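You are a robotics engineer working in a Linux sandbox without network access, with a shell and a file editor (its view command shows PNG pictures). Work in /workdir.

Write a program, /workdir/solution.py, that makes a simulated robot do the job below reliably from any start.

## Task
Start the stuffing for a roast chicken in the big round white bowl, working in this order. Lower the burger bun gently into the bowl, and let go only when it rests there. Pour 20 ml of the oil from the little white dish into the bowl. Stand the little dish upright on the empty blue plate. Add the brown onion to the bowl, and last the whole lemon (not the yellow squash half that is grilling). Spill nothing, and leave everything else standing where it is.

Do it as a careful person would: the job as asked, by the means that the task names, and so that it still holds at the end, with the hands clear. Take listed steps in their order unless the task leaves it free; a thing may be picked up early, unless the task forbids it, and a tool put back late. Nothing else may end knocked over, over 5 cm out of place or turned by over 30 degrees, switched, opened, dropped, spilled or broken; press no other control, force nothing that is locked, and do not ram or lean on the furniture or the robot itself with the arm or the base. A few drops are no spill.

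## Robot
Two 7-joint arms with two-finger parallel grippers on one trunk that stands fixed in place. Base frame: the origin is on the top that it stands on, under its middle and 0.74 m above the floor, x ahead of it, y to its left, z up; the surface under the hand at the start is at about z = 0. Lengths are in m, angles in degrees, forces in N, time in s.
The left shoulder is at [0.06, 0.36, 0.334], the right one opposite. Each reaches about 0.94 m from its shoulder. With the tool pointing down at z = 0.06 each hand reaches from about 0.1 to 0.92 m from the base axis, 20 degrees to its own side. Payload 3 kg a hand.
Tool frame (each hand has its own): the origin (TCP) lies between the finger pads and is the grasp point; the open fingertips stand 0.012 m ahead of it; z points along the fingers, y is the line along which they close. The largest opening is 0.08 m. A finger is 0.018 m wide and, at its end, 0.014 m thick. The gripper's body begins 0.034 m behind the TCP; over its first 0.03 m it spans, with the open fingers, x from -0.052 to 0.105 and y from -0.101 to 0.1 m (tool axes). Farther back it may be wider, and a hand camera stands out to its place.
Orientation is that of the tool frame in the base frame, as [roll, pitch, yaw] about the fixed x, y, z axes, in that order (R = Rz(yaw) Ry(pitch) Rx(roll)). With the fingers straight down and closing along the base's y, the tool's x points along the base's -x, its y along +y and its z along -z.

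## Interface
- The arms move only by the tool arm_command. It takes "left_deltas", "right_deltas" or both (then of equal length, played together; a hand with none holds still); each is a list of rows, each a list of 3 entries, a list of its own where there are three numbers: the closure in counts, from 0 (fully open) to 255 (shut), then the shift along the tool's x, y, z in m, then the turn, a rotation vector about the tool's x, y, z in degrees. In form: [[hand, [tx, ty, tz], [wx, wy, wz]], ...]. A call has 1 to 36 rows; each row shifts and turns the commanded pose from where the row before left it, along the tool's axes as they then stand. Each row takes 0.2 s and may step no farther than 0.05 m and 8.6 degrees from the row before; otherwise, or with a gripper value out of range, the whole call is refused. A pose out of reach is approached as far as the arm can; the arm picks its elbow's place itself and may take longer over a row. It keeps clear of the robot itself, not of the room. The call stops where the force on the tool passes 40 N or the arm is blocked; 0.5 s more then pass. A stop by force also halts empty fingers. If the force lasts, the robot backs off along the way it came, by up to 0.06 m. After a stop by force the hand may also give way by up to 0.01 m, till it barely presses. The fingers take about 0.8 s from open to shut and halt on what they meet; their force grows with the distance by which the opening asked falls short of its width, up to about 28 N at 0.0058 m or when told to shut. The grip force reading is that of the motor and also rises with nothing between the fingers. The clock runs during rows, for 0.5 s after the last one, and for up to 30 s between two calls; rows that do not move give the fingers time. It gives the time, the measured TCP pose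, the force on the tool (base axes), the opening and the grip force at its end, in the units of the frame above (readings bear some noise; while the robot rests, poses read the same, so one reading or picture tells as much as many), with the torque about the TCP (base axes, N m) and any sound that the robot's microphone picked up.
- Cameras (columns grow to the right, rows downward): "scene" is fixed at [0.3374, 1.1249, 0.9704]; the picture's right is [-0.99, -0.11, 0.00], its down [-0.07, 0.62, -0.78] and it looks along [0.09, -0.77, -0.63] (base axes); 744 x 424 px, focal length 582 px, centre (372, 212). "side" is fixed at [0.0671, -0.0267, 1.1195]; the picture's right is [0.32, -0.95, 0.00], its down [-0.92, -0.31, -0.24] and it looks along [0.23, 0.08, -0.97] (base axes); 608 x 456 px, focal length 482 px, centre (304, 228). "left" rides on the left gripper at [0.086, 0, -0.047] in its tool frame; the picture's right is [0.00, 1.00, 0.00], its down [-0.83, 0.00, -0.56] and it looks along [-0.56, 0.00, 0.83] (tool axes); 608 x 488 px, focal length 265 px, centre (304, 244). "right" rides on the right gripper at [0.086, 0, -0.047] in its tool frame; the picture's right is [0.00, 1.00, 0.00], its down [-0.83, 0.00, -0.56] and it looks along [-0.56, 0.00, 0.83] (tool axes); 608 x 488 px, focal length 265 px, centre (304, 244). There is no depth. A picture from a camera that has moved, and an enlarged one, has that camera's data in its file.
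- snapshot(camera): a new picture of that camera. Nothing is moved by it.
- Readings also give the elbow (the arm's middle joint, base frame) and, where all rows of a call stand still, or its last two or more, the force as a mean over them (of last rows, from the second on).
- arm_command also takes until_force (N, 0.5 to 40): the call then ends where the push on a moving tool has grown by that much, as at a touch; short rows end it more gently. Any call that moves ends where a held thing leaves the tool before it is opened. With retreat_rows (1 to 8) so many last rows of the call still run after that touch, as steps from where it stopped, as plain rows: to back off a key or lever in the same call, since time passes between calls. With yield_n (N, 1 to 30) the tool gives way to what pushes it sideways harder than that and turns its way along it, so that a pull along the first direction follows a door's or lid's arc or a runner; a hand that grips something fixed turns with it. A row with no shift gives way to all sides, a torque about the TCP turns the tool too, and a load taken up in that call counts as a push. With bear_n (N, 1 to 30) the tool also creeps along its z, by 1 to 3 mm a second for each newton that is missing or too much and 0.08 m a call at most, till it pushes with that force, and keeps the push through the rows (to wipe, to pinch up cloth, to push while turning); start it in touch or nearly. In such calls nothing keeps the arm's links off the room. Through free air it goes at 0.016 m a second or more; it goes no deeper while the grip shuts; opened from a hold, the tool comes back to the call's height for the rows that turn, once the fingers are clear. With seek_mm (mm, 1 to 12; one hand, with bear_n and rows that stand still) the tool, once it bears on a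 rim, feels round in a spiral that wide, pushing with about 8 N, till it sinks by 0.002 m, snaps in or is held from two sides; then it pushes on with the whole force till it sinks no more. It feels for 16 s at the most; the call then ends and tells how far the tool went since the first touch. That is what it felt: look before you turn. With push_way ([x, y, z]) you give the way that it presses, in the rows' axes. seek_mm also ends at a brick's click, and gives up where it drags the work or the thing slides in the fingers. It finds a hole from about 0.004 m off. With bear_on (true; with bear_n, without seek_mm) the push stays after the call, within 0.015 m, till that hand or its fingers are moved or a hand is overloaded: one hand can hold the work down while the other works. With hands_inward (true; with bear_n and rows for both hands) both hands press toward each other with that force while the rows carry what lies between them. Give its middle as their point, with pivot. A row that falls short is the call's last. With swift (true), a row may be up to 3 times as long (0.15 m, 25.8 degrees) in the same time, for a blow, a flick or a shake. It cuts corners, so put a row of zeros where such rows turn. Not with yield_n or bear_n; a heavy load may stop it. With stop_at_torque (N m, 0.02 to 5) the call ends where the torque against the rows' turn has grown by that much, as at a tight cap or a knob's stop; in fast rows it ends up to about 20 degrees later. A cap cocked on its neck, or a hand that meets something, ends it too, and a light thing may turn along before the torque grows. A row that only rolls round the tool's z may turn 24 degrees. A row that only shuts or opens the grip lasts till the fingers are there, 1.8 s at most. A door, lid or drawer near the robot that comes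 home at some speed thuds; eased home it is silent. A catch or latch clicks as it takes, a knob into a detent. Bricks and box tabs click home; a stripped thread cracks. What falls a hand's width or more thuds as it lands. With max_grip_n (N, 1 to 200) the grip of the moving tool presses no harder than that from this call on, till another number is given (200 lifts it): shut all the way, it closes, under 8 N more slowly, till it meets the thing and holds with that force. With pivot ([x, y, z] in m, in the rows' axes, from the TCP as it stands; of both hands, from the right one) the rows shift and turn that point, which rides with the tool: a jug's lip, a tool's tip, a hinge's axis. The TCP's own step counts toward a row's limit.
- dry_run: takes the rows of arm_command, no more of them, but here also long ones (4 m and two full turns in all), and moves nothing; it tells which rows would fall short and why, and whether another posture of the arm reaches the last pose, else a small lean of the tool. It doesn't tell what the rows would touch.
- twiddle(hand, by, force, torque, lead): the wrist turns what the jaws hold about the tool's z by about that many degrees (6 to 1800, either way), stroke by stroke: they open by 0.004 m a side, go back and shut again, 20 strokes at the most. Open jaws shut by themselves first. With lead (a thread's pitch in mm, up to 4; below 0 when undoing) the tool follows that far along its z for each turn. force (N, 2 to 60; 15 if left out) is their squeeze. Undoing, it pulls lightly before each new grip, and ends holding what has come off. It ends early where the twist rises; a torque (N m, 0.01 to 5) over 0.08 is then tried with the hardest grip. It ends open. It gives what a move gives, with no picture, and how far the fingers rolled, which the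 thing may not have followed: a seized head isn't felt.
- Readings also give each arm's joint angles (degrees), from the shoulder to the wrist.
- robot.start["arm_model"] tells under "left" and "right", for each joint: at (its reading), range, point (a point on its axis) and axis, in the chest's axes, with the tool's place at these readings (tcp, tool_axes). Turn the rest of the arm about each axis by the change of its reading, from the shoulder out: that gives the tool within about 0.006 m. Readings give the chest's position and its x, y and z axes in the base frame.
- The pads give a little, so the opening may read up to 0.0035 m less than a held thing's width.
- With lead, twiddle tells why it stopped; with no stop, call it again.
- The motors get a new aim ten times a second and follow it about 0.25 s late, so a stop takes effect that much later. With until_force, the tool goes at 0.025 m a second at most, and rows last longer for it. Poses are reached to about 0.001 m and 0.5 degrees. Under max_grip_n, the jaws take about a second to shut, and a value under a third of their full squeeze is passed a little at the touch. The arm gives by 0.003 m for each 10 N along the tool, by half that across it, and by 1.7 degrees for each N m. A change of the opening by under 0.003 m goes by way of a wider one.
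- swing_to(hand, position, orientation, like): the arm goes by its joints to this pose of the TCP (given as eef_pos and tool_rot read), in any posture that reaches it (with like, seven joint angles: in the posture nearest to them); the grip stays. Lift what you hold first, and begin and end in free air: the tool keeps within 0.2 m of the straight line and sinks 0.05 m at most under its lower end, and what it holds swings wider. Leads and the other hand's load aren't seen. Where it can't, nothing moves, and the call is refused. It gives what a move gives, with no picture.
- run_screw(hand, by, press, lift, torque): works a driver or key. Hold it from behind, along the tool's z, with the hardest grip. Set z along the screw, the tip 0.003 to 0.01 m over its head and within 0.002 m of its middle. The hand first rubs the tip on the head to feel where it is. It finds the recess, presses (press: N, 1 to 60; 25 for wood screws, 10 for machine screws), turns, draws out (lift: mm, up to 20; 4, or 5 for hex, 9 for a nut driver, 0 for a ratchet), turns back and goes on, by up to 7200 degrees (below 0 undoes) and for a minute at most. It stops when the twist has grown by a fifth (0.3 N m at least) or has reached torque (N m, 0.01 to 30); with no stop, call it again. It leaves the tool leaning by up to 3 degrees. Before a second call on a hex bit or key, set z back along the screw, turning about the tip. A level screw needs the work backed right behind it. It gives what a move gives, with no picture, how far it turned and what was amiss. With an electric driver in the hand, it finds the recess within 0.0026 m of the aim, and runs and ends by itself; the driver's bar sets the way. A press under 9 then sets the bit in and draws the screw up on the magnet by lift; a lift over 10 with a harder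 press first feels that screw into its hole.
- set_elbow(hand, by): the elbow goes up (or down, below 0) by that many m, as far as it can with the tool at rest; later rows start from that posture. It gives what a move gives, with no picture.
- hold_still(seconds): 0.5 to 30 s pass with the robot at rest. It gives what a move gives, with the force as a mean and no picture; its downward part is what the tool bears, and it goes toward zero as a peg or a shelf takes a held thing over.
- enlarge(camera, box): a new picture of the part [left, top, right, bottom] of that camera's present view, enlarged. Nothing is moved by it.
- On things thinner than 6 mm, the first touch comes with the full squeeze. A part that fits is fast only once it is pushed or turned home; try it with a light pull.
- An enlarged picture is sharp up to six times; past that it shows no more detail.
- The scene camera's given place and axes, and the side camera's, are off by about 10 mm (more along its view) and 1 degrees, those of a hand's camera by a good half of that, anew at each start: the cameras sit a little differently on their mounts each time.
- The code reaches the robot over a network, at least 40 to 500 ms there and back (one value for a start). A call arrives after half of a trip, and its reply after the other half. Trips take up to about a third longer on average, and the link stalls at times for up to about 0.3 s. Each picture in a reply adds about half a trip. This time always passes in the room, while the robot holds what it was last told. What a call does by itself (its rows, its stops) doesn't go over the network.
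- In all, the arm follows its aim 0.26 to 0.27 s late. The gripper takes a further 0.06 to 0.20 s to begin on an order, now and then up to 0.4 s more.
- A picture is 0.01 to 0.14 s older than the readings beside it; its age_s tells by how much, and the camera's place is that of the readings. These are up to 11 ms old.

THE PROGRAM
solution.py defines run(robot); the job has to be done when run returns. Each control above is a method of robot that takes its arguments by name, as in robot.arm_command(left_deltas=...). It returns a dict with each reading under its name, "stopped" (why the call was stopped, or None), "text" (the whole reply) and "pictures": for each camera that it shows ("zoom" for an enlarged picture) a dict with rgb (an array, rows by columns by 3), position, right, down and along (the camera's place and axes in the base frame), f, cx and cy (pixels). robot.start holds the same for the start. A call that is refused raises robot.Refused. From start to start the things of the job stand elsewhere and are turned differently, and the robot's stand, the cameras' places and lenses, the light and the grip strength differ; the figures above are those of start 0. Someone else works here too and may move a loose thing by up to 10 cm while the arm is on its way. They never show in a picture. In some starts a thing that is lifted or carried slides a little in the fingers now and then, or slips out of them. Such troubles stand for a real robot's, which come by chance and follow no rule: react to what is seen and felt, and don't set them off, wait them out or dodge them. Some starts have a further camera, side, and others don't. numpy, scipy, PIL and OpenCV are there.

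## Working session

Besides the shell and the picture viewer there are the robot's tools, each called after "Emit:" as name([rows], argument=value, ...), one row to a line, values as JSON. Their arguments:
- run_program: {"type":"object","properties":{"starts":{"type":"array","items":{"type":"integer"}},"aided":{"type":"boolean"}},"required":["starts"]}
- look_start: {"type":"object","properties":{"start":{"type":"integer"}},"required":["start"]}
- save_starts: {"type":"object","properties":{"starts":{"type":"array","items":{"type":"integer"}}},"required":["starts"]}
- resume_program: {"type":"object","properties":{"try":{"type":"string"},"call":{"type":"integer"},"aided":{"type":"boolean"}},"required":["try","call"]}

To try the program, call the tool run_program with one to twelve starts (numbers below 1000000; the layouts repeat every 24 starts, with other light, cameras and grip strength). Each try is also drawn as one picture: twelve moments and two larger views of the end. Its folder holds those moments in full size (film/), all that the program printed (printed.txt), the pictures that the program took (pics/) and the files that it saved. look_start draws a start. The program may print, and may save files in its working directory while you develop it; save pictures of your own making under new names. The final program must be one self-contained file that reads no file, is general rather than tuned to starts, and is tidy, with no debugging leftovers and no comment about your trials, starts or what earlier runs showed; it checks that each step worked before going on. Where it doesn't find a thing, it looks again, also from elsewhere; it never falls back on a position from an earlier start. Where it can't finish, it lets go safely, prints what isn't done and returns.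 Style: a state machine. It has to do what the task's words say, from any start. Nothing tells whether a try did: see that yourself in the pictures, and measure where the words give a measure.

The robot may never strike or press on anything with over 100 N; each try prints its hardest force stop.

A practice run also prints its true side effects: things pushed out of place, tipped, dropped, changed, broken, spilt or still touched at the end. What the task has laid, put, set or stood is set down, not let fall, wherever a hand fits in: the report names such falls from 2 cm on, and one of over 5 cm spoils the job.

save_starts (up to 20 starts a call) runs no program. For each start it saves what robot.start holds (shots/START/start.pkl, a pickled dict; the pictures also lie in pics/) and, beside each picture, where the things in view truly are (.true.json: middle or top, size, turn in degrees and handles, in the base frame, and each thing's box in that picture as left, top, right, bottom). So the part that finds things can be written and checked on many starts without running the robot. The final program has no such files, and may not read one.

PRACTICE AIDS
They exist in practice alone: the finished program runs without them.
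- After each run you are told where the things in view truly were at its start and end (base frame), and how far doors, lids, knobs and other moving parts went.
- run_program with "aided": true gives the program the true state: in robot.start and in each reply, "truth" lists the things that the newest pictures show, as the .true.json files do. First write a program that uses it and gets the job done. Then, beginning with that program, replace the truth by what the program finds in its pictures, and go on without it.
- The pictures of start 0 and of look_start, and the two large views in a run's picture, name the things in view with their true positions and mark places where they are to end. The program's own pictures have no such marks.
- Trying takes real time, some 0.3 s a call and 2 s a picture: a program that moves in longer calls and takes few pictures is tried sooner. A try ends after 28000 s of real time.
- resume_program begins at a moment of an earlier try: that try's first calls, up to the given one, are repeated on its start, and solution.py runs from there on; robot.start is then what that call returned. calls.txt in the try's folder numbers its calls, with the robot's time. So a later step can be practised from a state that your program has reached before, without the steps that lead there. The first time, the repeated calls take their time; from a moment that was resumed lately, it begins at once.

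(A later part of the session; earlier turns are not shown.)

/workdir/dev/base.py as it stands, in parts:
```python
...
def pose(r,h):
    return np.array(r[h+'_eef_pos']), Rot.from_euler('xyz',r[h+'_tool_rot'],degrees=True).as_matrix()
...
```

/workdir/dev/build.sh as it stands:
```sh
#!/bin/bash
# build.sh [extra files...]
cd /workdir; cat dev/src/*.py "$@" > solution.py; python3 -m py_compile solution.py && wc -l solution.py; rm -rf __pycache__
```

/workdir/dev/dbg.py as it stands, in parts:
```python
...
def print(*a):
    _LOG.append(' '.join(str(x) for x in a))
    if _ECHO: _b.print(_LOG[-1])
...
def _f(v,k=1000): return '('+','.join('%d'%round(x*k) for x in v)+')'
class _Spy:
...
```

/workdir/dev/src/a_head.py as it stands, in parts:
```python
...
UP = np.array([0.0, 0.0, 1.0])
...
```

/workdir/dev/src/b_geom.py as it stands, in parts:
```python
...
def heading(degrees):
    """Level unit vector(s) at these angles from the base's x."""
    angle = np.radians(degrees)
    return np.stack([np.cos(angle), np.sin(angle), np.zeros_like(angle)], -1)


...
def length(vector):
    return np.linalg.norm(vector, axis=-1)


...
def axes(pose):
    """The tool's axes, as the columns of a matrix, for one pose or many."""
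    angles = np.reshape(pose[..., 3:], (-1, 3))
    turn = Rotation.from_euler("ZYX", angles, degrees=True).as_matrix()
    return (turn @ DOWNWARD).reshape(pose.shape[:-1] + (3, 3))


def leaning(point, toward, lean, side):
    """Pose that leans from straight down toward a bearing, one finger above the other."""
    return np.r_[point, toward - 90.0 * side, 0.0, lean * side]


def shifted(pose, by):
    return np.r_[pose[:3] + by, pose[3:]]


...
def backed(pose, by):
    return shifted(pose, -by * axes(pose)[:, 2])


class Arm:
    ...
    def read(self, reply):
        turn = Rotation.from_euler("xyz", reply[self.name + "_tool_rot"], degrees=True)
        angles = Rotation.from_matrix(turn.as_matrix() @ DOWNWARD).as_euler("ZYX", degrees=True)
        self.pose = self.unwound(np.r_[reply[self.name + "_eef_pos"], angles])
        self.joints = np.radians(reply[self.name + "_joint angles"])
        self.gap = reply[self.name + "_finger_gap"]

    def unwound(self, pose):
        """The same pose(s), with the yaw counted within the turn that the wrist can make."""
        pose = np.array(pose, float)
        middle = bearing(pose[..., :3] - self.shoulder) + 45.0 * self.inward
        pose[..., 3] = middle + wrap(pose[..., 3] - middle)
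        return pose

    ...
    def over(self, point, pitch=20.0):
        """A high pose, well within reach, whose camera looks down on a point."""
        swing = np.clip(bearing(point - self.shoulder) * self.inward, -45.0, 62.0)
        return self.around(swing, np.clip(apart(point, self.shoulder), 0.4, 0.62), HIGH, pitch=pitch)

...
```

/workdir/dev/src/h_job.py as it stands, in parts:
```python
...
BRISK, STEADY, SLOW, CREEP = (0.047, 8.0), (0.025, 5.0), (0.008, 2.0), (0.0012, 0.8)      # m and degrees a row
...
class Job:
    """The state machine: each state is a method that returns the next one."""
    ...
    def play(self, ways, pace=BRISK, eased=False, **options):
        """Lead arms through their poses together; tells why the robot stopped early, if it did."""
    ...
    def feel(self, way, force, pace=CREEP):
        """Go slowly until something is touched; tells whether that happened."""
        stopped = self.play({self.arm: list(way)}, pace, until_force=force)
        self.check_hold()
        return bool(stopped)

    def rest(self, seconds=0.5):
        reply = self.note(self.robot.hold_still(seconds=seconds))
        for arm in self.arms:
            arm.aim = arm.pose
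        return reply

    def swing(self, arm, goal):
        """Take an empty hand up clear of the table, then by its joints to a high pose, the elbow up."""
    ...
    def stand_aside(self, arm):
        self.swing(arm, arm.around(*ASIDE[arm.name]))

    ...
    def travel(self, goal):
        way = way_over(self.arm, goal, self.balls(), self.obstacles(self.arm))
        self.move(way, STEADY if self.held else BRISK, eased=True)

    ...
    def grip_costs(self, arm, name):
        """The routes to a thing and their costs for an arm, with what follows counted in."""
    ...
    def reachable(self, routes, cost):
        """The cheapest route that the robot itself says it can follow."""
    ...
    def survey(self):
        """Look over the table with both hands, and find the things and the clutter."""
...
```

Emit:
run_program(starts=[8,9,10,11,12,13,14,15], aided=true)

```text
start 8: the program ran to its end; ended at 366 s after 165 calls; force stops 0; side effects: none; picture: runs/019_start8/film.png
truly, at the start (base frame, m): burger bun middle [0.32, 0.128, 0.138]; white vegetable bowl middle [0.622, -0.178, 0.033], turned -20.0 degrees; white oil dish middle [0.28, -0.414, 0.015], turned 81.0 degrees; blue meat plate middle [0.58, 0.11, 0.013], turned -90.0 degrees; onion middle [0.261, 0.407, 0.039], turned 17.0 degrees; lemon middle [0.337, -0.171, 0.029]; yellow squash half middle [0.487, 0.38, 0.209], turned -90.0 degrees; barbecue sauce bottle flip lid middle [0.38, -0.54, 0.2], turned to -0.0 degrees (shut 0.0, open 150.0); lid middle [0.65, -0.53, 0.282], turned -70.0 degrees; drink can middle [0.32, 0.13, 0.058], turned -90.0 degrees; thick chicken breast middle [0.558, 0.485, 0.216]; salt shaker middle [0.58, -0.44, 0.044], turned -90.0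 degrees; pepper mill middle [0.67, -0.45, 0.09], turned -90.0 degrees; barbecue sauce bottle middle [0.38, -0.54, 0.098], turned -10.0 degrees; olive oil bottle middle [0.65, -0.53, 0.144], turned -70.0 degrees; dial middle [0.5, -0.53, 0.048], turned to 0.0 degrees (shut 0.0, open 355.0)
truly, at the end (base frame, m): burger bun middle [0.609, -0.204, 0.034]; white vegetable bowl middle [0.621, -0.175, 0.033], turned -19.0 degrees; white oil dish middle [0.577, 0.11, 0.021], turned -139.0 degrees; blue meat plate middle [0.58, 0.11, 0.013], turned -90.0 degrees; onion middle [0.63, -0.131, 0.054], turned 129.0 degrees; lemon middle [0.565, -0.15, 0.064]; thick chicken breast middle [0.558, 0.485, 0.216]; chicken strip middle [0.548, 0.608, 0.206]; lid middle [0.65, -0.53, 0.282], turned -70.0 degrees; cast iron grate middle [0.565, 0.582, 0.193], turned -85.0 degrees; barbecue sauce bottle flip lid middle [0.38, -0.54, 0.2], turned to -0.0 degrees (shut 0.0, open 150.0); yellow squash half middle [0.487, 0.38, 0.209], turned -90.0 degrees; flat chicken breast middle [0.566, 0.691, 0.21]; courgette piece middle [0.483, 0.761, 0.21], turned -96.0 degrees; courgette piece middle [0.539, 0.769, 0.212], turned -82.0 degrees; gas grill middle [0.565, 0.582, 0.103], turned -85.0 degrees
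truly, parts that move: barbecue sauce bottle flip lid turns from 0 (shut) to 150 (open) degrees: -0 at the start, -0 to -0 on the way, -0 at the end; dial turns from 0 (shut) to 355 (open) degrees: 0 at the start, 0 to 0 on the way, 0 at the end
The job is done. setbacks 0

start 9: the program ran to its end; ended at 404 s after 195 calls; force stops 0; side effects: bun was dropped, not set down; burger bun was let fall 12 cm into its place; picture: runs/019_start9/film.png
truly, at the start (base frame, m): burger bun middle [0.37, 0.228, 0.138]; white vegetable bowl middle [0.667, -0.127, 0.033], turned 77.0 degrees; white oil dish middle [0.453, -0.092, 0.015], turned 133.0 degrees; blue meat plate middle [0.63, 0.21, 0.013], turned -90.0 degrees; onion middle [0.316, 0.357, 0.039], turned -98.0 degrees; lemon middle [0.258, 0.105, 0.029]; yellow squash half middle [0.537, 0.48, 0.209], turned -90.0 degrees; lid middle [0.7, -0.43, 0.282], turned -70.0 degrees; thick chicken breast middle [0.608, 0.585, 0.216]; pepper mill middle [0.72, -0.35, 0.09], turned -90.0 degrees; salt shaker middle [0.63, -0.34, 0.044], turned -90.0 degrees; barbecue sauce bottle flip lid middle [0.43, -0.44, 0.2], turned to -0.0 degrees (shut 0.0, open 150.0); olive oil bottle middle [0.7, -0.43, 0.144], turned -70.0 degrees; drink can middle [0.37, 0.23, 0.058], turned -90.0 degrees; dial middle [0.55, -0.43, 0.048], turned to 0.0 degrees (shut 0.0, open 355.0); cast iron grate middle [0.615, 0.682, 0.193], turned -85.0 degrees
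truly, at the end (base frame, m): burger bun middle [0.344, 0.085, 0.027]; white vegetable bowl middle [0.667, -0.127, 0.033], turned 77.0 degrees; white oil dish middle [0.453, -0.092, 0.015], turned 133.0 degrees; blue meat plate middle [0.63, 0.21, 0.013], turned -90.0 degrees; onion middle [0.316, 0.357, 0.039], turned -98.0 degrees; lemon middle [0.258, 0.105, 0.029]; lid middle [0.7, -0.43, 0.282], turned -70.0 degrees; barbecue sauce bottle flip lid middle [0.43, -0.44, 0.2], turned to -0.0 degrees (shut 0.0, open 150.0); olive oil bottle middle [0.7, -0.43, 0.144], turned -70.0 degrees
truly, parts that move: barbecue sauce bottle flip lid turns from 0 (shut) to 150 (open) degrees: -0 at the start, -0 to -0 on the way, -0 at the end; dial turns from 0 (shut) to 355 (open) degrees: 0 at the start, 0 to 0 on the way, 0 at the end
Not done: the bun is not in the bowl; the oil is not poured; the dish is not on the plate; the onion is not in the bowl; the lemon is not in the bowl setbacks 6

start 10: the program ran to its end; ended at 344 s after 162 calls; force stops 0; side effects: none; picture: runs/019_start10/film.png
truly, at the start (base frame, m): burger bun middle [0.37, 0.228, 0.138]; white vegetable bowl middle [0.549, -0.077, 0.033], turned -13.0 degrees; white oil dish middle [0.247, -0.287, 0.015], turned 79.0 degrees; blue meat plate middle [0.63, 0.21, 0.013], turned -90.0 degrees; onion middle [0.31, 0.332, 0.039], turned -94.0 degrees; lemon middle [0.272, -0.099, 0.029]; yellow squash half middle [0.537, 0.48, 0.209], turned -90.0 degrees; drink can middle [0.37, 0.23, 0.058], turned -90.0 degrees; lid middle [0.7, -0.43, 0.282], turned -70.0 degrees; thick chicken breast middle [0.608, 0.585, 0.216]; pepper mill middle [0.72, -0.35, 0.09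], turned -90.0 degrees; barbecue sauce bottle flip lid middle [0.43, -0.44, 0.2], turned to -0.0 degrees (shut 0.0, open 150.0); salt shaker middle [0.63, -0.34, 0.044], turned -90.0 degrees; olive oil bottle middle [0.7, -0.43, 0.144], turned -70.0 degrees; cast iron grate middle [0.615, 0.682, 0.193], turned -85.0 degrees; dial middle [0.55, -0.43, 0.048], turned to 0.0 degrees (shut 0.0, open 355.0)
truly, at the end (base frame, m): burger bun middle [0.529, -0.101, 0.034]; white vegetable bowl middle [0.549, -0.077, 0.033], turned -13.0 degrees; white oil dish middle [0.632, 0.209, 0.021], turned -165.0 degrees; blue meat plate middle [0.63, 0.21, 0.013], turned -90.0 degrees; onion middle [0.583, -0.043, 0.053], turned 63.0 degrees; lemon middle [0.596, -0.113, 0.067]; yellow squash half middle [0.537, 0.48, 0.209], turned -90.0 degrees; thick chicken breast middle [0.608, 0.585, 0.216]; barbecue sauce bottle flip lid middle [0.43, -0.44, 0.2], turned to -0.0 degrees (shut 0.0, open 150.0); chicken strip middle [0.598, 0.708, 0.206]; cast iron grate middle [0.615, 0.682, 0.193], turned -85.0 degrees; lid middle [0.7, -0.43, 0.282], turned -70.0 degrees; flat chicken breast middle [0.616, 0.791, 0.21]; gas grill middle [0.615, 0.682, 0.103], turned -85.0 degrees; courgette piece middle [0.533, 0.861, 0.21], turned -96.0 degrees
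truly, parts that move: barbecue sauce bottle flip lid turns from 0 (shut) to 150 (open) degrees: -0 at the start, -0 to -0 on the way, -0 at the end; dial turns from 0 (shut) to 355 (open) degrees: 0 at the start, 0 to 0 on the way, 0 at the end
The job is done. setbacks 0

start 11: the program ran to its end; ended at 376 s after 163 calls; force stops 0; side effects: none; picture: runs/019_start11/film.png
truly, at the start (base frame, m): burger bun middle [0.37, 0.128, 0.138]; white vegetable bowl middle [0.64, -0.264, 0.033], turned -7.0 degrees; white oil dish middle [0.44, -0.239, 0.015], turned -112.0 degrees; blue meat plate middle [0.63, 0.11, 0.013], turned -90.0 degrees; onion middle [0.237, 0.318, 0.039], turned 47.0 degrees; lemon middle [0.301, -0.168, 0.029]; lid middle [0.7, -0.53, 0.282], turned -70.0 degrees; yellow squash half middle [0.537, 0.38, 0.209], turned -90.0 degrees; barbecue sauce bottle flip lid middle [0.43, -0.54, 0.2], turned to -0.0 degrees (shut 0.0, open 150.0); thick chicken breast middle [0.608, 0.485, 0.216]; olive oil bottle middle [0.7, -0.53, 0.144], turned -70.0 degrees; salt shaker middle [0.63, -0.44, 0.044], turned -90.0 degrees; pepper mill middle [0.72, -0.45, 0.09], turned -90.0 degrees; barbecue sauce bottle middle [0.43, -0.54, 0.098], turned -10.0 degrees; dial middle [0.55, -0.53, 0.048], turned to 0.0 degrees (shut 0.0, open 355.0); kitchen timer middle [0.55, -0.53, 0.017], turned -90.0 degrees
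truly, at the end (base frame, m): burger bun middle [0.617, -0.283, 0.034]; white vegetable bowl middle [0.641, -0.263, 0.033], turned -6.0 degrees; white oil dish middle [0.63, 0.11, 0.021], turned -157.0 degrees; blue meat plate middle [0.63, 0.11, 0.013], turned -90.0 degrees; onion middle [0.683, -0.25, 0.05], turned 84.0 degrees; lemon middle [0.632, -0.211, 0.055]; thick chicken breast middle [0.608, 0.485, 0.216]; barbecue sauce bottle flip lid middle [0.43, -0.54, 0.2], turned to -0.0 degrees (shut 0.0, open 150.0); chicken strip middle [0.598, 0.608, 0.206]; yellow squash half middle [0.537, 0.38, 0.209], turned -90.0 degrees; cast iron grate middle [0.615, 0.582, 0.193], turned -85.0 degrees; lid middle [0.7, -0.53, 0.282], turned -70.0 degrees; flat chicken breast middle [0.616, 0.691, 0.21]; courgette piece middle [0.533, 0.761, 0.21], turned -96.0 degrees; courgette piece middle [0.589, 0.769, 0.212], turned -82.0 degrees; gas grill middle [0.615, 0.582, 0.103], turned -85.0 degrees
truly, parts that move: barbecue sauce bottle flip lid turns from 0 (shut) to 150 (open) degrees: -0 at the start, -0 to -0 on the way, -0 at the end; dial turns from 0 (shut) to 355 (open) degrees: 0 at the start, 0 to 0 on the way, 0 at the end
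The job is done. setbacks 0

start 12: the program ran to its end; ended at 379 s after 166 calls; force stops 0; side effects: none; picture: runs/019_start12/film.png
truly, at the start (base frame, m): burger bun middle [0.32, 0.128, 0.138]; white vegetable bowl middle [0.564, -0.176, 0.033], turned -170.0 degrees; white oil dish middle [0.328, -0.335, 0.015], turned -82.0 degrees; blue meat plate middle [0.58, 0.11, 0.013], turned -90.0 degrees; onion middle [0.283, 0.24, 0.039], turned 53.0 degrees; lemon middle [0.294, -0.201, 0.029]; lid middle [0.65, -0.53, 0.282], turned -70.0 degrees; yellow squash half middle [0.487, 0.38, 0.209], turned -90.0 degrees; barbecue sauce bottle flip lid middle [0.38, -0.54, 0.2], turned to -0.0 degrees (shut 0.0, open 150.0); olive oil bottle middle [0.65, -0.53, 0.144], turned -70.0 degrees; pepper mill middle [0.67, -0.45, 0.09], turned -90.0 degrees; salt shaker middle [0.58, -0.44, 0.044], turned -90.0 degrees; thick chicken breast middle [0.558, 0.485, 0.216]; dial middle [0.5, -0.53, 0.048], turned to 0.0 degrees (shut 0.0, open 355.0); barbecue sauce bottle middle [0.38, -0.54, 0.098], turned -10.0 degrees; kitchen timer middle [0.5, -0.53, 0.017], turned -90.0 degrees
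truly, at the end (base frame, m): burger bun middle [0.534, -0.189, 0.035]; white vegetable bowl middle [0.565, -0.176, 0.033], turned -170.0 degrees; white oil dish middle [0.592, 0.113, 0.021], turned 59.0 degrees; blue meat plate middle [0.58, 0.11, 0.013], turned -90.0 degrees; onion middle [0.609, -0.175, 0.051], turned -62.0 degrees; lemon middle [0.572, -0.129, 0.059]; thick chicken breast middle [0.558, 0.485, 0.216]; chicken strip middle [0.548, 0.608, 0.206]; lid middle [0.65, -0.53, 0.282], turned -70.0 degrees; cast iron grate middle [0.565, 0.582, 0.193], turned -85.0 degrees; barbecue sauce bottle flip lid middle [0.38, -0.54, 0.2], turned to -0.0 degrees (shut 0.0, open 150.0); yellow squash half middle [0.487, 0.38, 0.209], turned -90.0 degrees; flat chicken breast middle [0.566, 0.691, 0.21]; courgette piece middle [0.483, 0.761, 0.21], turned -96.0 degrees; gas grill middle [0.565, 0.582, 0.103], turned -85.0 degrees; barbecue sauce bottle middle [0.38, -0.54, 0.098], turned -10.0 degrees
truly, parts that move: barbecue sauce bottle flip lid turns from 0 (shut) to 150 (open) degrees: -0 at the start, -0 to -0 on the way, -0 at the end; dial turns from 0 (shut) to 355 (open) degrees: 0 at the start, 0 to 0 on the way, 0 at the end
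The job is done. setbacks 0

start 13: the program ran to its end; ended at 416 s after 166 calls; force stops 0; side effects: none; picture: runs/019_start13/film.png
truly, at the start (base frame, m): burger bun middle [0.32, 0.128, 0.138]; white vegetable bowl middle [0.635, -0.192, 0.033], turned 18.0 degrees; white oil dish middle [0.207, -0.305, 0.015], turned 88.0 degrees; blue meat plate middle [0.58, 0.11, 0.013], turned -90.0 degrees; onion middle [0.171, 0.228, 0.039], turned -25.0 degrees; lemon middle [0.384, -0.221, 0.029]; barbecue sauce bottle flip lid middle [0.38, -0.54, 0.2], turned to -0.0 degrees (shut 0.0, open 150.0); lid middle [0.65, -0.53, 0.282], turned -70.0 degrees; yellow squash half middle [0.487, 0.38, 0.209], turned -90.0 degrees; salt shaker middle [0.58, -0.44, 0.044], turned -90.0 degrees; barbecue sauce bottle middle [0.38, -0.54, 0.098], turned -10.0 degrees; pepper mill middle [0.67, -0.45, 0.09], turned -90.0 degrees; dial middle [0.5, -0.53, 0.048], turned to 0.0 degrees (shut 0.0, open 355.0); olive oil bottle middle [0.65, -0.53, 0.144], turned -70.0 degrees; kitchen timer middle [0.5, -0.53, 0.017], turned -90.0 degrees; thick chicken breast middle [0.558, 0.485, 0.216]
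truly, at the end (base frame, m): burger bun middle [0.617, -0.215, 0.034]; white vegetable bowl middle [0.636, -0.19, 0.033], turned 19.0 degrees; white oil dish middle [0.579, 0.107, 0.021], turned -137.0 degrees; blue meat plate middle [0.58, 0.11, 0.013], turned -90.0 degrees; onion middle [0.678, -0.171, 0.05], turned -13.0 degrees; lemon middle [0.626, -0.145, 0.058]; thick chicken breast middle [0.558, 0.485, 0.216]; chicken strip middle [0.548, 0.608, 0.206]; lid middle [0.65, -0.53, 0.282], turned -70.0 degrees; barbecue sauce bottle flip lid middle [0.38, -0.54, 0.2], turned to -0.0 degrees (shut 0.0, open 150.0); cast iron grate middle [0.565, 0.582, 0.193], turned -85.0 degrees; yellow squash half middle [0.487, 0.38, 0.209], turned -90.0 degrees; flat chicken breast middle [0.566, 0.691, 0.21]; courgette piece middle [0.483, 0.761, 0.21], turned -96.0 degrees; courgette piece middle [0.539, 0.769, 0.212], turned -82.0 degrees; gas grill middle [0.565, 0.582, 0.103], turned -85.0 degrees
truly, parts that move: barbecue sauce bottle flip lid turns from 0 (shut) to 150 (open) degrees: -0 at the start, -0 to -0 on the way, -0 at the end; dial turns from 0 (shut) to 355 (open) degrees: 0 at the start, 0 to 0 on the way, 0 at the end
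The job is done. setbacks 0

start 14: the program ran to its end; ended at 477 s after 265 calls; force stops 0; side effects: spilled 30 ml or g; oil dish was dropped, not set down; something was spilt; picture: runs/019_start14/film.png
truly, at the start (base frame, m): burger bun middle [0.37, 0.128, 0.138]; white vegetable bowl middle [0.654, -0.231, 0.033], turned -106.0 degrees; white oil dish middle [0.456, -0.256, 0.015], turned 168.0 degrees; blue meat plate middle [0.63, 0.11, 0.013], turned -90.0 degrees; onion middle [0.277, 0.339, 0.039], turned -60.0 degrees; lemon middle [0.419, -0.068, 0.029]; lid middle [0.7, -0.53, 0.282], turned -70.0 degrees; barbecue sauce bottle flip lid middle [0.43, -0.54, 0.2], turned to -0.0 degrees (shut 0.0, open 150.0); yellow squash half middle [0.537, 0.38, 0.209], turned -90.0 degrees; olive oil bottle middle [0.7, -0.53, 0.144], turned -70.0 degrees; pepper mill middle [0.72, -0.45, 0.09], turned -90.0 degrees; salt shaker middle [0.63, -0.44, 0.044], turned -90.0 degrees; barbecue sauce bottle middle [0.43, -0.54, 0.098], turned -10.0 degrees; dial middle [0.55, -0.53, 0.048], turned to 0.0 degrees (shut 0.0, open 355.0); thick chicken breast middle [0.608, 0.485, 0.216]; drink can middle [0.37, 0.13, 0.058], turned -90.0 degrees
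truly, at the end (base frame, m): burger bun middle [0.636, -0.253, 0.034]; white vegetable bowl middle [0.654, -0.231, 0.033], turned -106.0 degrees; white oil dish middle [0.476, -0.375, 0.015], turned 160.0 degrees; blue meat plate middle [0.63, 0.11, 0.013], turned -90.0 degrees; onion middle [0.277, 0.339, 0.039], turned -60.0 degrees; lemon middle [0.419, -0.068, 0.029]; lid middle [0.7, -0.53, 0.282], turned -70.0 degrees; barbecue sauce bottle flip lid middle [0.43, -0.54, 0.2], turned to -0.0 degrees (shut 0.0, open 150.0); olive oil bottle middle [0.7, -0.53, 0.144], turned -70.0 degrees; yellow squash half middle [0.537, 0.38, 0.209], turned -90.0 degrees; pepper mill middle [0.72, -0.45, 0.09], turned -90.0 degrees
truly, parts that move: barbecue sauce bottle flip lid turns from 0 (shut) to 150 (open) degrees: -0 at the start, -0 to -0 on the way, -0 at the end; dial turns from 0 (shut) to 355 (open) degrees: 0 at the start, 0 to 0 on the way, 0 at the end
Not done: the oil is not poured; the dish is not on the plate; the onion is not in the bowl; the lemon is not in the bowl setbacks 8

start 15: the program ran to its end; ended at 350 s after 166 calls; force stops 0; side effects: none; picture: runs/019_start15/film.png
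truly, at the start (base frame, m): burger bun middle [0.37, 0.228, 0.138]; white vegetable bowl middle [0.651, -0.12, 0.033], turned 163.0 degrees; white oil dish middle [0.285, -0.424, 0.015], turned 62.0 degrees; blue meat plate middle [0.63, 0.21, 0.013], turned -90.0 degrees; onion middle [0.338, 0.42, 0.039], turned -7.0 degrees; lemon middle [0.348, 0.143, 0.029]; yellow squash half middle [0.537, 0.48, 0.209], turned -90.0 degrees; lid middle [0.7, -0.43, 0.282], turned -70.0 degrees; drink can middle [0.37, 0.23, 0.058], turned -90.0 degrees; pepper mill middle [0.72, -0.35, 0.09], turned -90.0 degrees; salt shaker middle [0.63, -0.34, 0.044], turned -90.0 degrees; barbecue sauce bottle flip lid middle [0.43, -0.44, 0.2], turned to -0.0 degrees (shut 0.0, open 150.0); olive oil bottle middle [0.7, -0.43, 0.144], turned -70.0 degrees; thick chicken breast middle [0.608, 0.585, 0.216]; dial middle [0.55, -0.43, 0.048], turned to 0.0 degrees (shut 0.0, open 355.0); barbecue sauce bottle middle [0.43, -0.44, 0.098], turned -10.0 degrees
truly, at the end (base frame, m): burger bun middle [0.634, -0.146, 0.034]; white vegetable bowl middle [0.651, -0.12, 0.033], turned 163.0 degrees; white oil dish middle [0.633, 0.216, 0.021], turned -159.0 degrees; blue meat plate middle [0.63, 0.21, 0.013], turned -90.0 degrees; onion middle [0.666, -0.072, 0.054], turned 130.0 degrees; lemon middle [0.712, -0.12, 0.063]; yellow squash half middle [0.537, 0.48, 0.209], turned -90.0 degrees; thick chicken breast middle [0.608, 0.585, 0.216]; barbecue sauce bottle flip lid middle [0.43, -0.44, 0.2], turned to -0.0 degrees (shut 0.0, open 150.0); chicken strip middle [0.598, 0.708, 0.206]; cast iron grate middle [0.615, 0.682, 0.193], turned -85.0 degrees; lid middle [0.7, -0.43, 0.282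], turned -70.0 degrees; flat chicken breast middle [0.616, 0.791, 0.21]; gas grill middle [0.615, 0.682, 0.103], turned -85.0 degrees; courgette piece middle [0.533, 0.861, 0.21], turned -96.0 degrees
truly, parts that move: barbecue sauce bottle flip lid turns from 0 (shut) to 150 (open) degrees: -0 at the start, -0 to -0 on the way, -0 at the end; dial turns from 0 (shut) to 355 (open) degrees: 0 at the start, 0 to 0 on the way, 0 at the end
The job is done. setbacks 0
```

```bash
cd /workdir; cat > dev/hist.py <<'E'
import re,sys
# in-hand history + events of runs
for d in sys.argv[1:]:
    print('##',d); last=None;prev=None
    for l in open(d+'/log.txt').read().split('\n'):
        m=re.match(r'\s+#(\d+) (\d+)s (\w+) . (\S+) gap ([\d.]+)',l)
        if m: last=m.groups()
        m=re.search(r'truth (\w+).*?(tilt \d+)? inhand\((\S+)\)',l)
        if m:
            v=[int(x) for x in m.group(3).split(',')]; cur=(m.group(1),v)
            if prev is None or cur[0]!=prev[0] or max(abs(a-b) for a,b in zip(v,prev[1]))>2: print('  ',*last,*m.groups()); prev=cur
        if re.search('MOVED|NOT SEEN|DRY|CRASH|== (recover|seek|give)|^[a-z_]+: ',l): print('  ',l.strip()[:150])
E
python3 dev/hist.py runs/019_start{8,10,11,12,13,15} runs/018_start{0,3,7}
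```

```text
## runs/019_start8
   35 72 arm_ (345,98,224) 23.3 bun None -2,-5,40
   45 99 arm_ (592,-229,71) 23.5 bun None -2,9,37
   71 152 arm_ (279,-374,111) 3.8 dish None -1,34,27
   115 262 arm_ (260,403,121) 72.0 onion tilt 1 -3,0,4
   148 336 arm_ (336,-172,110) 54.3 lemon None 1,0,2
## runs/019_start10
   35 69 arm_ (358,190,223) 24.2 bun None 1,-5,41
   45 95 arm_ (510,-123,72) 20.6 bun None 1,11,37
   70 141 arm_ (230,-248,112) 3.4 dish tilt 1 0,35,27
   113 244 arm_ (312,339,112) 73.0 onion None 11,0,0
   145 312 arm_ (273,-102,111) 54.0 lemon None 4,1,2
## runs/019_start11
   35 78 arm_ (398,97,223) 26.0 bun None -1,-5,41
   45 107 arm_ (592,-301,71) 20.2 bun None -1,10,37
   70 155 arm_ (440,-280,112) 4.1 dish None 1,35,26
   112 261 arm_ (240,315,112) 71.4 onion tilt 2 6,1,0
   114 271 arm_ (551,-84,228) 70.2 onion tilt 30 5,1,3
   146 339 arm_ (302,-168,112) 54.4 lemon None 1,0,3
## runs/019_start12
   35 76 arm_ (320,87,223) 21.5 bun None 1,-6,41
   46 104 arm_ (508,-196,72) 21.9 bun None 1,10,38
   71 154 arm_ (349,-299,111) 2.7 dish None 0,34,28
   73 162 arm_ (511,-176,199) 2.0 dish tilt 3 1,33,36
   116 271 arm_ (282,245,120) 71.2 onion None -4,1,3
   149 346 arm_ (293,-200,113) 54.3 lemon None -1,-1,4
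## runs/019_start13
   35 84 arm_ (345,98,224) 23.0 bun None -1,-5,41
   45 115 arm_ (598,-238,71) 22.8 bun None 0,10,37
   71 177 arm_ (219,-266,111) 3.2 dish tilt 1 0,34,25
   115 297 arm_ (176,230,111) 70.8 onion tilt 4 5,-1,-2
   117 309 arm_ (645,-128,201) 70.2 onion tilt 38 2,-1,2
   149 379 arm_ (386,-220,113) 54.1 lemon None 1,-1,4
## runs/019_start15
   35 67 arm_ (401,203,223) 25.8 bun None 1,-6,41
   45 93 arm_ (621,-171,72) 22.3 bun None 2,10,37
   71 143 arm_ (276,-381,112) 2.4 dish None 1,34,29
   82 167 arm_ (613,-137,148) 1.8 dish tilt 35 0,33,37
   114 244 arm_ (336,426,111) 71.3 onion None 11,-1,-1
   148 317 arm_ (349,143,111) 56.8 lemon None 0,0,1
## runs/018_start0
   34 70 arm_ (314,188,222) 21.1 bun None -1,-5,41
   43 94 arm_ (560,-161,71) 20.9 bun None 0,11,37
   68 141 arm_ (398,-180,111) 4.1 dish tilt 1 1,-35,27
   108 232 arm_ (248,363,116) 72.8 onion None 7,0,-1
   111 245 arm_ (665,-192,200) 71.6 onion tilt 32 6,1,3
   139 295 arm_ (236,-108,113) 53.9 lemon None 1,0,5
   look lemon #153 at(643,-114,55) q0.81 err(0,0,6) MOVED(12,-5,-14)
## runs/018_start3
   34 70 arm_ (314,136,223) 17.6 bun None 2,-8,44
   43 93 arm_ (484,-168,71) 17.4 bun None 3,12,40
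   67 135 arm_ (281,-225,111) 4.1 dish None 0,35,25
   107 221 arm_ (262,406,110) 73.0 onion tilt 1 11,0,-3
   137 286 arm_ (196,-60,112) 54.5 lemon None 0,1,4
## runs/018_start7
   34 78 arm_ (306,138,224) 20.4 bun None -2,-7,43
   43 104 arm_ (574,-163,71) 20.0 bun None -1,12,39
   68 153 arm_ (434,-319,112) 4.0 dish tilt 1 0,-35,28
   107 249 arm_ (232,365,111) 72.1 onion tilt 1 9,0,-2
   140 324 arm_ (416,-70,113) 54.4 lemon None -1,0,3
   look lemon #154 at(645,-91,58) q0.75 err(-6,4,10) MOVED(20,-3,-14)
```

```bash
cd /workdir; sed -n '/== pick/,$p' runs/019_start9/log.txt | cut -c1-190 | head -32; echo ......;  sed -n '/== pick.*oil/,$p' runs/019_start14/log.txt | cut -c1-190 | head -32
```

```text
== pick #19 t=26 todo=['bun']
    #20 40s swin r (445,-630,500) gap 79.8/0.1 F[0.4, -0.1, -0.2] J(-37,-15,0,110,5,87,-112)  
    #21 44s swin l (428,203,461) gap 80.1/0.1 F[-0.2, -0.7, 0.9] J(20,-15,3,114,0,101,0)  
    #22 46s hold l (428,203,460) gap 80.1/0.0 F[-0.19, 0.01, -0.02] J(20,-15,3,114,0,101,0)  
   look bun #23 at(370,228,139) q1.00 err(0,0,1) 
   plan left best 0.06 took 0.06 end (370,187,142) (0,0,78)
    #25 52s arm_ l (371,78,165) gap 67.8/0.0 F[0.3, 0.5, -0.3] J(41,37,19,107,-38,115,77)  
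    #26 53s hold l (371,79,166) gap 67.8/0.1 F[0.3, 0.04, 0.32] J(41,37,19,107,-38,115,77)  
   look bun #27 at(370,228,140) q1.00 err(0,0,2) 
    #28 56s arm_ l (370,140,152) gap 67.8/0.0 F[-0.6, 0.3, 0.1] J(38,31,18,119,-40,108,78)  
    #29 57s hold l (369,139,153) gap 67.8/0.1 F[-0.05, -0.36, -0.27] J(38,31,18,119,-40,108,78)  
   look bun #30 at(371,228,139) q1.00 err(1,0,1) 
    #31 60s arm_ l (371,138,152) gap 67.8/0.1 F[0.2, 0.0, 0.2] J(38,32,18,118,-40,108,78)  
    #32 63s arm_ l (372,187,142) gap 67.8/0.1 F[0.2, 0.1, 1.0] J(35,28,16,126,-42,103,79)  
    #33 66s arm_ l (372,187,142) gap 35.0/2.0 F[0.06, -0.03, -0.04] J(35,29,16,126,-42,103,79)  
    #34 68s hold l (372,187,142) gap 31.4/1.6 F[0.02, -0.09, 0.1] J(35,29,16,126,-42,103,79)  
    #35 71s arm_ l (370,186,201) gap 23.5/0.0 F[0.1, -0.7, -0.5] J(35,20,18,128,-41,107,74) STOP stopped in row 11 (left hand): the held thing left the tool; the commanded pose is now the me
      truth bun (370,228,138)->(368,237,158)  inhand(3,-32,58)
pick: stopped in row 11 (left hand): the held thing left the tool; the commanded pose is now the measured one
== recover #35 t=71 todo=['bun']
    #36 73s hold l (370,186,201) gap 0.0/20.1 F[-0.07, -0.23, 0.07] J(35,20,18,128,-41,107,74)  
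    #37 76s arm_ l (370,147,268) gap 67.9/0.1 F[-0.4, -0.1, -0.6] J(37,16,19,122,-39,116,69)  
      TRUTH bun (368,237,158)->(344,85,27)  
    #38 79s arm_ l (387,135,460) gap 67.9/0.1 F[-0.1, 0.2, 0.8] J(32,-30,2,129,1,80,33)  
    #39 83s swin l (502,520,500) gap 67.9/0.1 F[-0.3, -0.1, 0.2] J(-18,-15,-3,110,4,86,-107)  
    #40 88s swin l (620,210,460) gap 67.9/0.1 F[0.6, -0.4, 0.1] J(14,20,2,71,0,110,0)  
    #41 91s swin r (412,-285,460) gap 79.8/0.1 F[-0.1, 0.1, -0.3] J(12,-16,0,114,0,111,0)  
== survey #41 t=91 todo=['bun']
    #42 92s arm_ l (620,210,460) gap 79.7/0.0 F[0.0, 0.6, -0.1] J(14,20,2,71,0,110,0)  
    #43 94s arm_ l (620,209,461) gap 79.7/0.1 F[0.3, -0.8, 0.1] J(14,20,2,70,0,110,0)  
    #46 97s arm_ l (448,-32,458) gap 79.7/0.0 F[0.3, 0.6, -0.1] J(33,18,16,74,-4,113,4)  
    #49 101s arm_ l (390,167,461) gap 79.7/0.0 F[-0.1, -0.9, 0.5] J(22,-12,8,110,1,111,-1)  
......
== pick #54 t=108 todo=['oil']
    #55 111s arm_ r (568,-333,460) gap 46.7/0.0 F[0.6, -0.3, -1.2] J(18,-10,-14,111,-2,79,45)  
    #56 113s swin r (455,-256,460) gap 46.7/0.1 F[-0.7, 0.1, 0.1] J(15,-14,0,113,0,101,0)  
    #57 114s hold r (455,-256,460) gap 46.7/0.0 F[-0.04, 0.27, 0.13] J(15,-14,0,112,0,101,0)  
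   look dish #58 at(455,-256,0) q1.00 err(-1,0,0) 
   plan right best 0.33 took 0.33 end (463,-297,32) (10,0,16)
    #60 119s arm_ r (468,-326,138) gap 25.0/0.1 F[-0.5, 0.4, -0.9] J(14,0,-12,152,29,34,-33)  
    #61 120s hold r (468,-326,138) gap 25.0/0.1 F[-0.08, 0.0, -0.06] J(14,0,-12,152,29,34,-33)  
   look dish #62 at(456,-255,0) q0.97 err(0,1,0) 
    #63 122s arm_ r (465,-306,64) gap 25.0/0.0 F[-0.2, 0.6, 0.1] J(14,13,-6,149,45,25,-45)  
    #64 123s hold r (464,-306,64) gap 25.0/0.1 F[-0.04, 0.07, -0.01] J(14,13,-6,149,45,25,-45)  
   look dish #65 at(456,-255,0) q0.95 err(0,1,0) 
    #66 125s arm_ r (465,-305,65) gap 25.0/0.1 F[0.6, -0.6, 0.6] J(14,13,-6,149,46,25,-45)  
    #67 127s arm_ r (463,-296,31) gap 25.0/0.1 F[0.2, -0.2, 0.6] J(13,20,-2,147,53,21,-51)  
    #68 128s arm_ r (464,-296,32) gap 3.1/39.1 F[-0.75, 0.14, 0.22] J(13,20,-2,147,53,21,-51)  
    #69 131s hold r (464,-296,32) gap 3.1/39.3 F[-0.27, 0.33, 0.33] J(13,20,-2,147,53,21,-51)  
    #70 134s arm_ r (463,-295,111) gap 3.1/39.4 F[0.2, -0.3, -0.1] J(15,4,-8,152,36,29,-35)  
      truth dish (456,-256,15)->(456,-255,94)  inhand(0,34,28)
== pour #70 t=134 todo=['oil']
   plan right best 0.04 took 0.04 end (632,-261,145) (-40,0,-15)
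    #72 137s arm_ r (483,-292,200) gap 0.2/29.9 F[0.3, -0.8, -0.6] J(13,-8,-8,150,24,40,-17) STOP stopped in row 12 (right hand): the held thing left the tool; the commanded pose is now the 
      truth dish (456,-255,94)->(476,-375,15)  inhand(13,-130,155)
pour: stopped in row 12 (right hand): the held thing left the tool; the commanded pose is now the measured one
== recover #72 t=137 todo=['oil']
    #73 138s hold r (483,-292,200) gap 0.2/30.1 F[0.23, -0.1, -0.04] J(13,-8,-8,150,24,40,-17)  
    #74 142s arm_ r (483,-303,299) gap 24.1/0.2 F[-1.0, 0.3, -0.5] J(10,-18,-8,144,16,56,-11)  
    #75 143s arm_ r (482,-304,461) gap 24.1/0.1 F[-0.4, -0.1, -0.3] J(8,-24,0,125,0,79,3)  
    #76 147s swin r (445,-629,500) gap 24.1/0.0 F[0.3, 0.7, 0.1] J(-37,-15,0,110,5,87,-112)  
    #77 150s swin l (621,209,460) gap 79.8/0.1 F[0.5, -0.3, 0.7] J(12,20,4,70,-1,110,1)  
    #78 153s swin r (412,-285,460) gap 24.1/0.1 F[0.5, 0.1, -0.8] J(12,-16,0,114,0,111,0)  
== survey #78 t=153 todo=['oil']
    #79 155s arm_ l (620,210,460) gap 79.8/0.0 F[-0.02, 0.0, 0.22] J(12,20,4,70,-1,110,1)  
```

```bash
cd /workdir; for d in runs/018_start* runs/019_start*; do echo $d $(awk '/== pick/{c++} c==1' $d/log.txt | grep -E "gap" | tail -3 | grep -oE "gap [0-9.]+/[0-9.]+" | tr '\n' ' ') "| dish" $(sed -n '/== pick.*oil/,/== pour/p' $d/log.txt | grep -E "gap" | tail -1| grep -oE "gap [0-9.]+/[0-9.]+"); done
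cat > dev/exp_dish.py <<'E'
# experiment: how well rim pinches of several depths hold while carried
def run(robot):
    global _SPY,_JOB,_ECHO
    import g_dummy if False else None
E
cat > dev/exp_dish.py <<'E'

CONF=[(.012,.0352,18,200),(.016,.037,17,200),(.02,.0385,16,200)]
def run(robot):
    global _SPY,_JOB
    _SPY=_Spy(robot); _JOB=J=Job(_SPY); J.survey(); J.todo.remove('bun')
    arm=J.arm=J.arms[1]; J.stand_aside(J.arms[0]); J.swing(arm,arm.over(J.room['dish'].at))
    route=J.reachable(*J.grip_costs(arm,'dish')); side=np.sign(route[-1,5]); toward=route[-1,3]+90*side
    def state():
        t=_SPY.raw['dish']; c=np.array(t['centre']); return (c-arm.pose[:3])@axes(arm.pose),t.get('tilt',0),c
    for z,r,lean,force in CONF:
        c=np.array(_SPY.raw['dish']['centre']); c[2]=0
        if (_SPY.raw['dish'].get('tilt') or 0)>10: break
        g=backed(leaning(c+z*UP-r*heading(toward),toward,lean,side),.012); g=arm.unwound(g)
        arm.opening=.02; J.travel(backed(g,.06)); J.feel([g],4.0,SLOW); arm.opening=0; J.play({arm:[]},max_grip_n=force); J.rest(1)
        _b.print('conf',z,lean,'closed gap',arm.gap,'miss',_f(arm.pose[:3]-g[:3]),'moved',_f(state()[2]-c))
        up=shifted(g,.07*UP); J.play({arm:[up]},SLOW,True); last=state()[0]; _b.print('  lifted',_f(last),state()[1],'gap',arm.gap,'t',_SPY.t)
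        for k in range(22):
            st=J.play({arm:[shifted(up,[.05*(-1)**k,0,.06*(k%2)])]*1+[up]},(.014,4),True); s=state()
            if length(s[0]-last)>.0018 or st: _b.print('  t',_SPY.t,_f(s[0]),'tilt',s[1],'gap',arm.gap,(st or '')[:70]); last=s[0]
            if arm.gap<.001 or s[0][2]>.036: break
        _b.print('  end t',_SPY.t,_f(state()[0]),state()[1],arm.gap)
        if arm.gap>.001: J.feel([shifted(g,-.003*UP)],2.0,SLOW)
        arm.opening=.02; J.play({arm:[]}); J.play({arm:[backed(arm.aim,.06)]},SLOW); J.rest(1)
E
dev/build.sh dev/dbg.py dev/exp_dish.py
```

```text
runs/018_start0 gap 49.0/0.1 gap 49.0/0.0 gap 49.0/0.1 | dish gap 4.1/27.6
runs/018_start3 gap 45.6/0.1 gap 45.6/0.1 gap 45.6/0.0 | dish gap 4.1/36.0
runs/018_start6 gap 48.7/0.1 gap 48.7/0.1 gap 48.7/0.1 | dish gap 3.5/31.9
runs/018_start7 gap 48.2/0.1 gap 48.2/0.1 gap 48.2/0.0 | dish gap 4.0/21.9
runs/019_start10 gap 48.8/0.0 gap 48.8/0.1 gap 48.8/0.0 | dish gap 3.4/25.2
runs/019_start11 gap 48.4/0.2 gap 48.4/0.0 gap 48.4/0.1 | dish gap 4.1/37.2
runs/019_start12 gap 50.0/0.1 gap 50.0/0.1 gap 50.0/0.2 | dish gap 2.7/37.0
runs/019_start13 gap 50.9/0.0 gap 50.9/0.1 gap 50.9/0.1 | dish gap 3.2/38.5
runs/019_start14 gap 46.7/0.0 gap 46.7/0.1 gap 46.7/0.0 | dish gap 3.1/39.4
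runs/019_start15 gap 50.4/0.0 gap 50.4/0.1 gap 50.4/0.1 | dish gap 2.4/39.2
runs/019_start8 gap 51.8/0.0 gap 51.8/0.0 gap 51.8/0.1 | dish gap 3.8/35.5
runs/019_start9 gap 79.7/0.1 gap 79.7/0.0 gap 79.7/0.0 | dish
1259 solution.py
```

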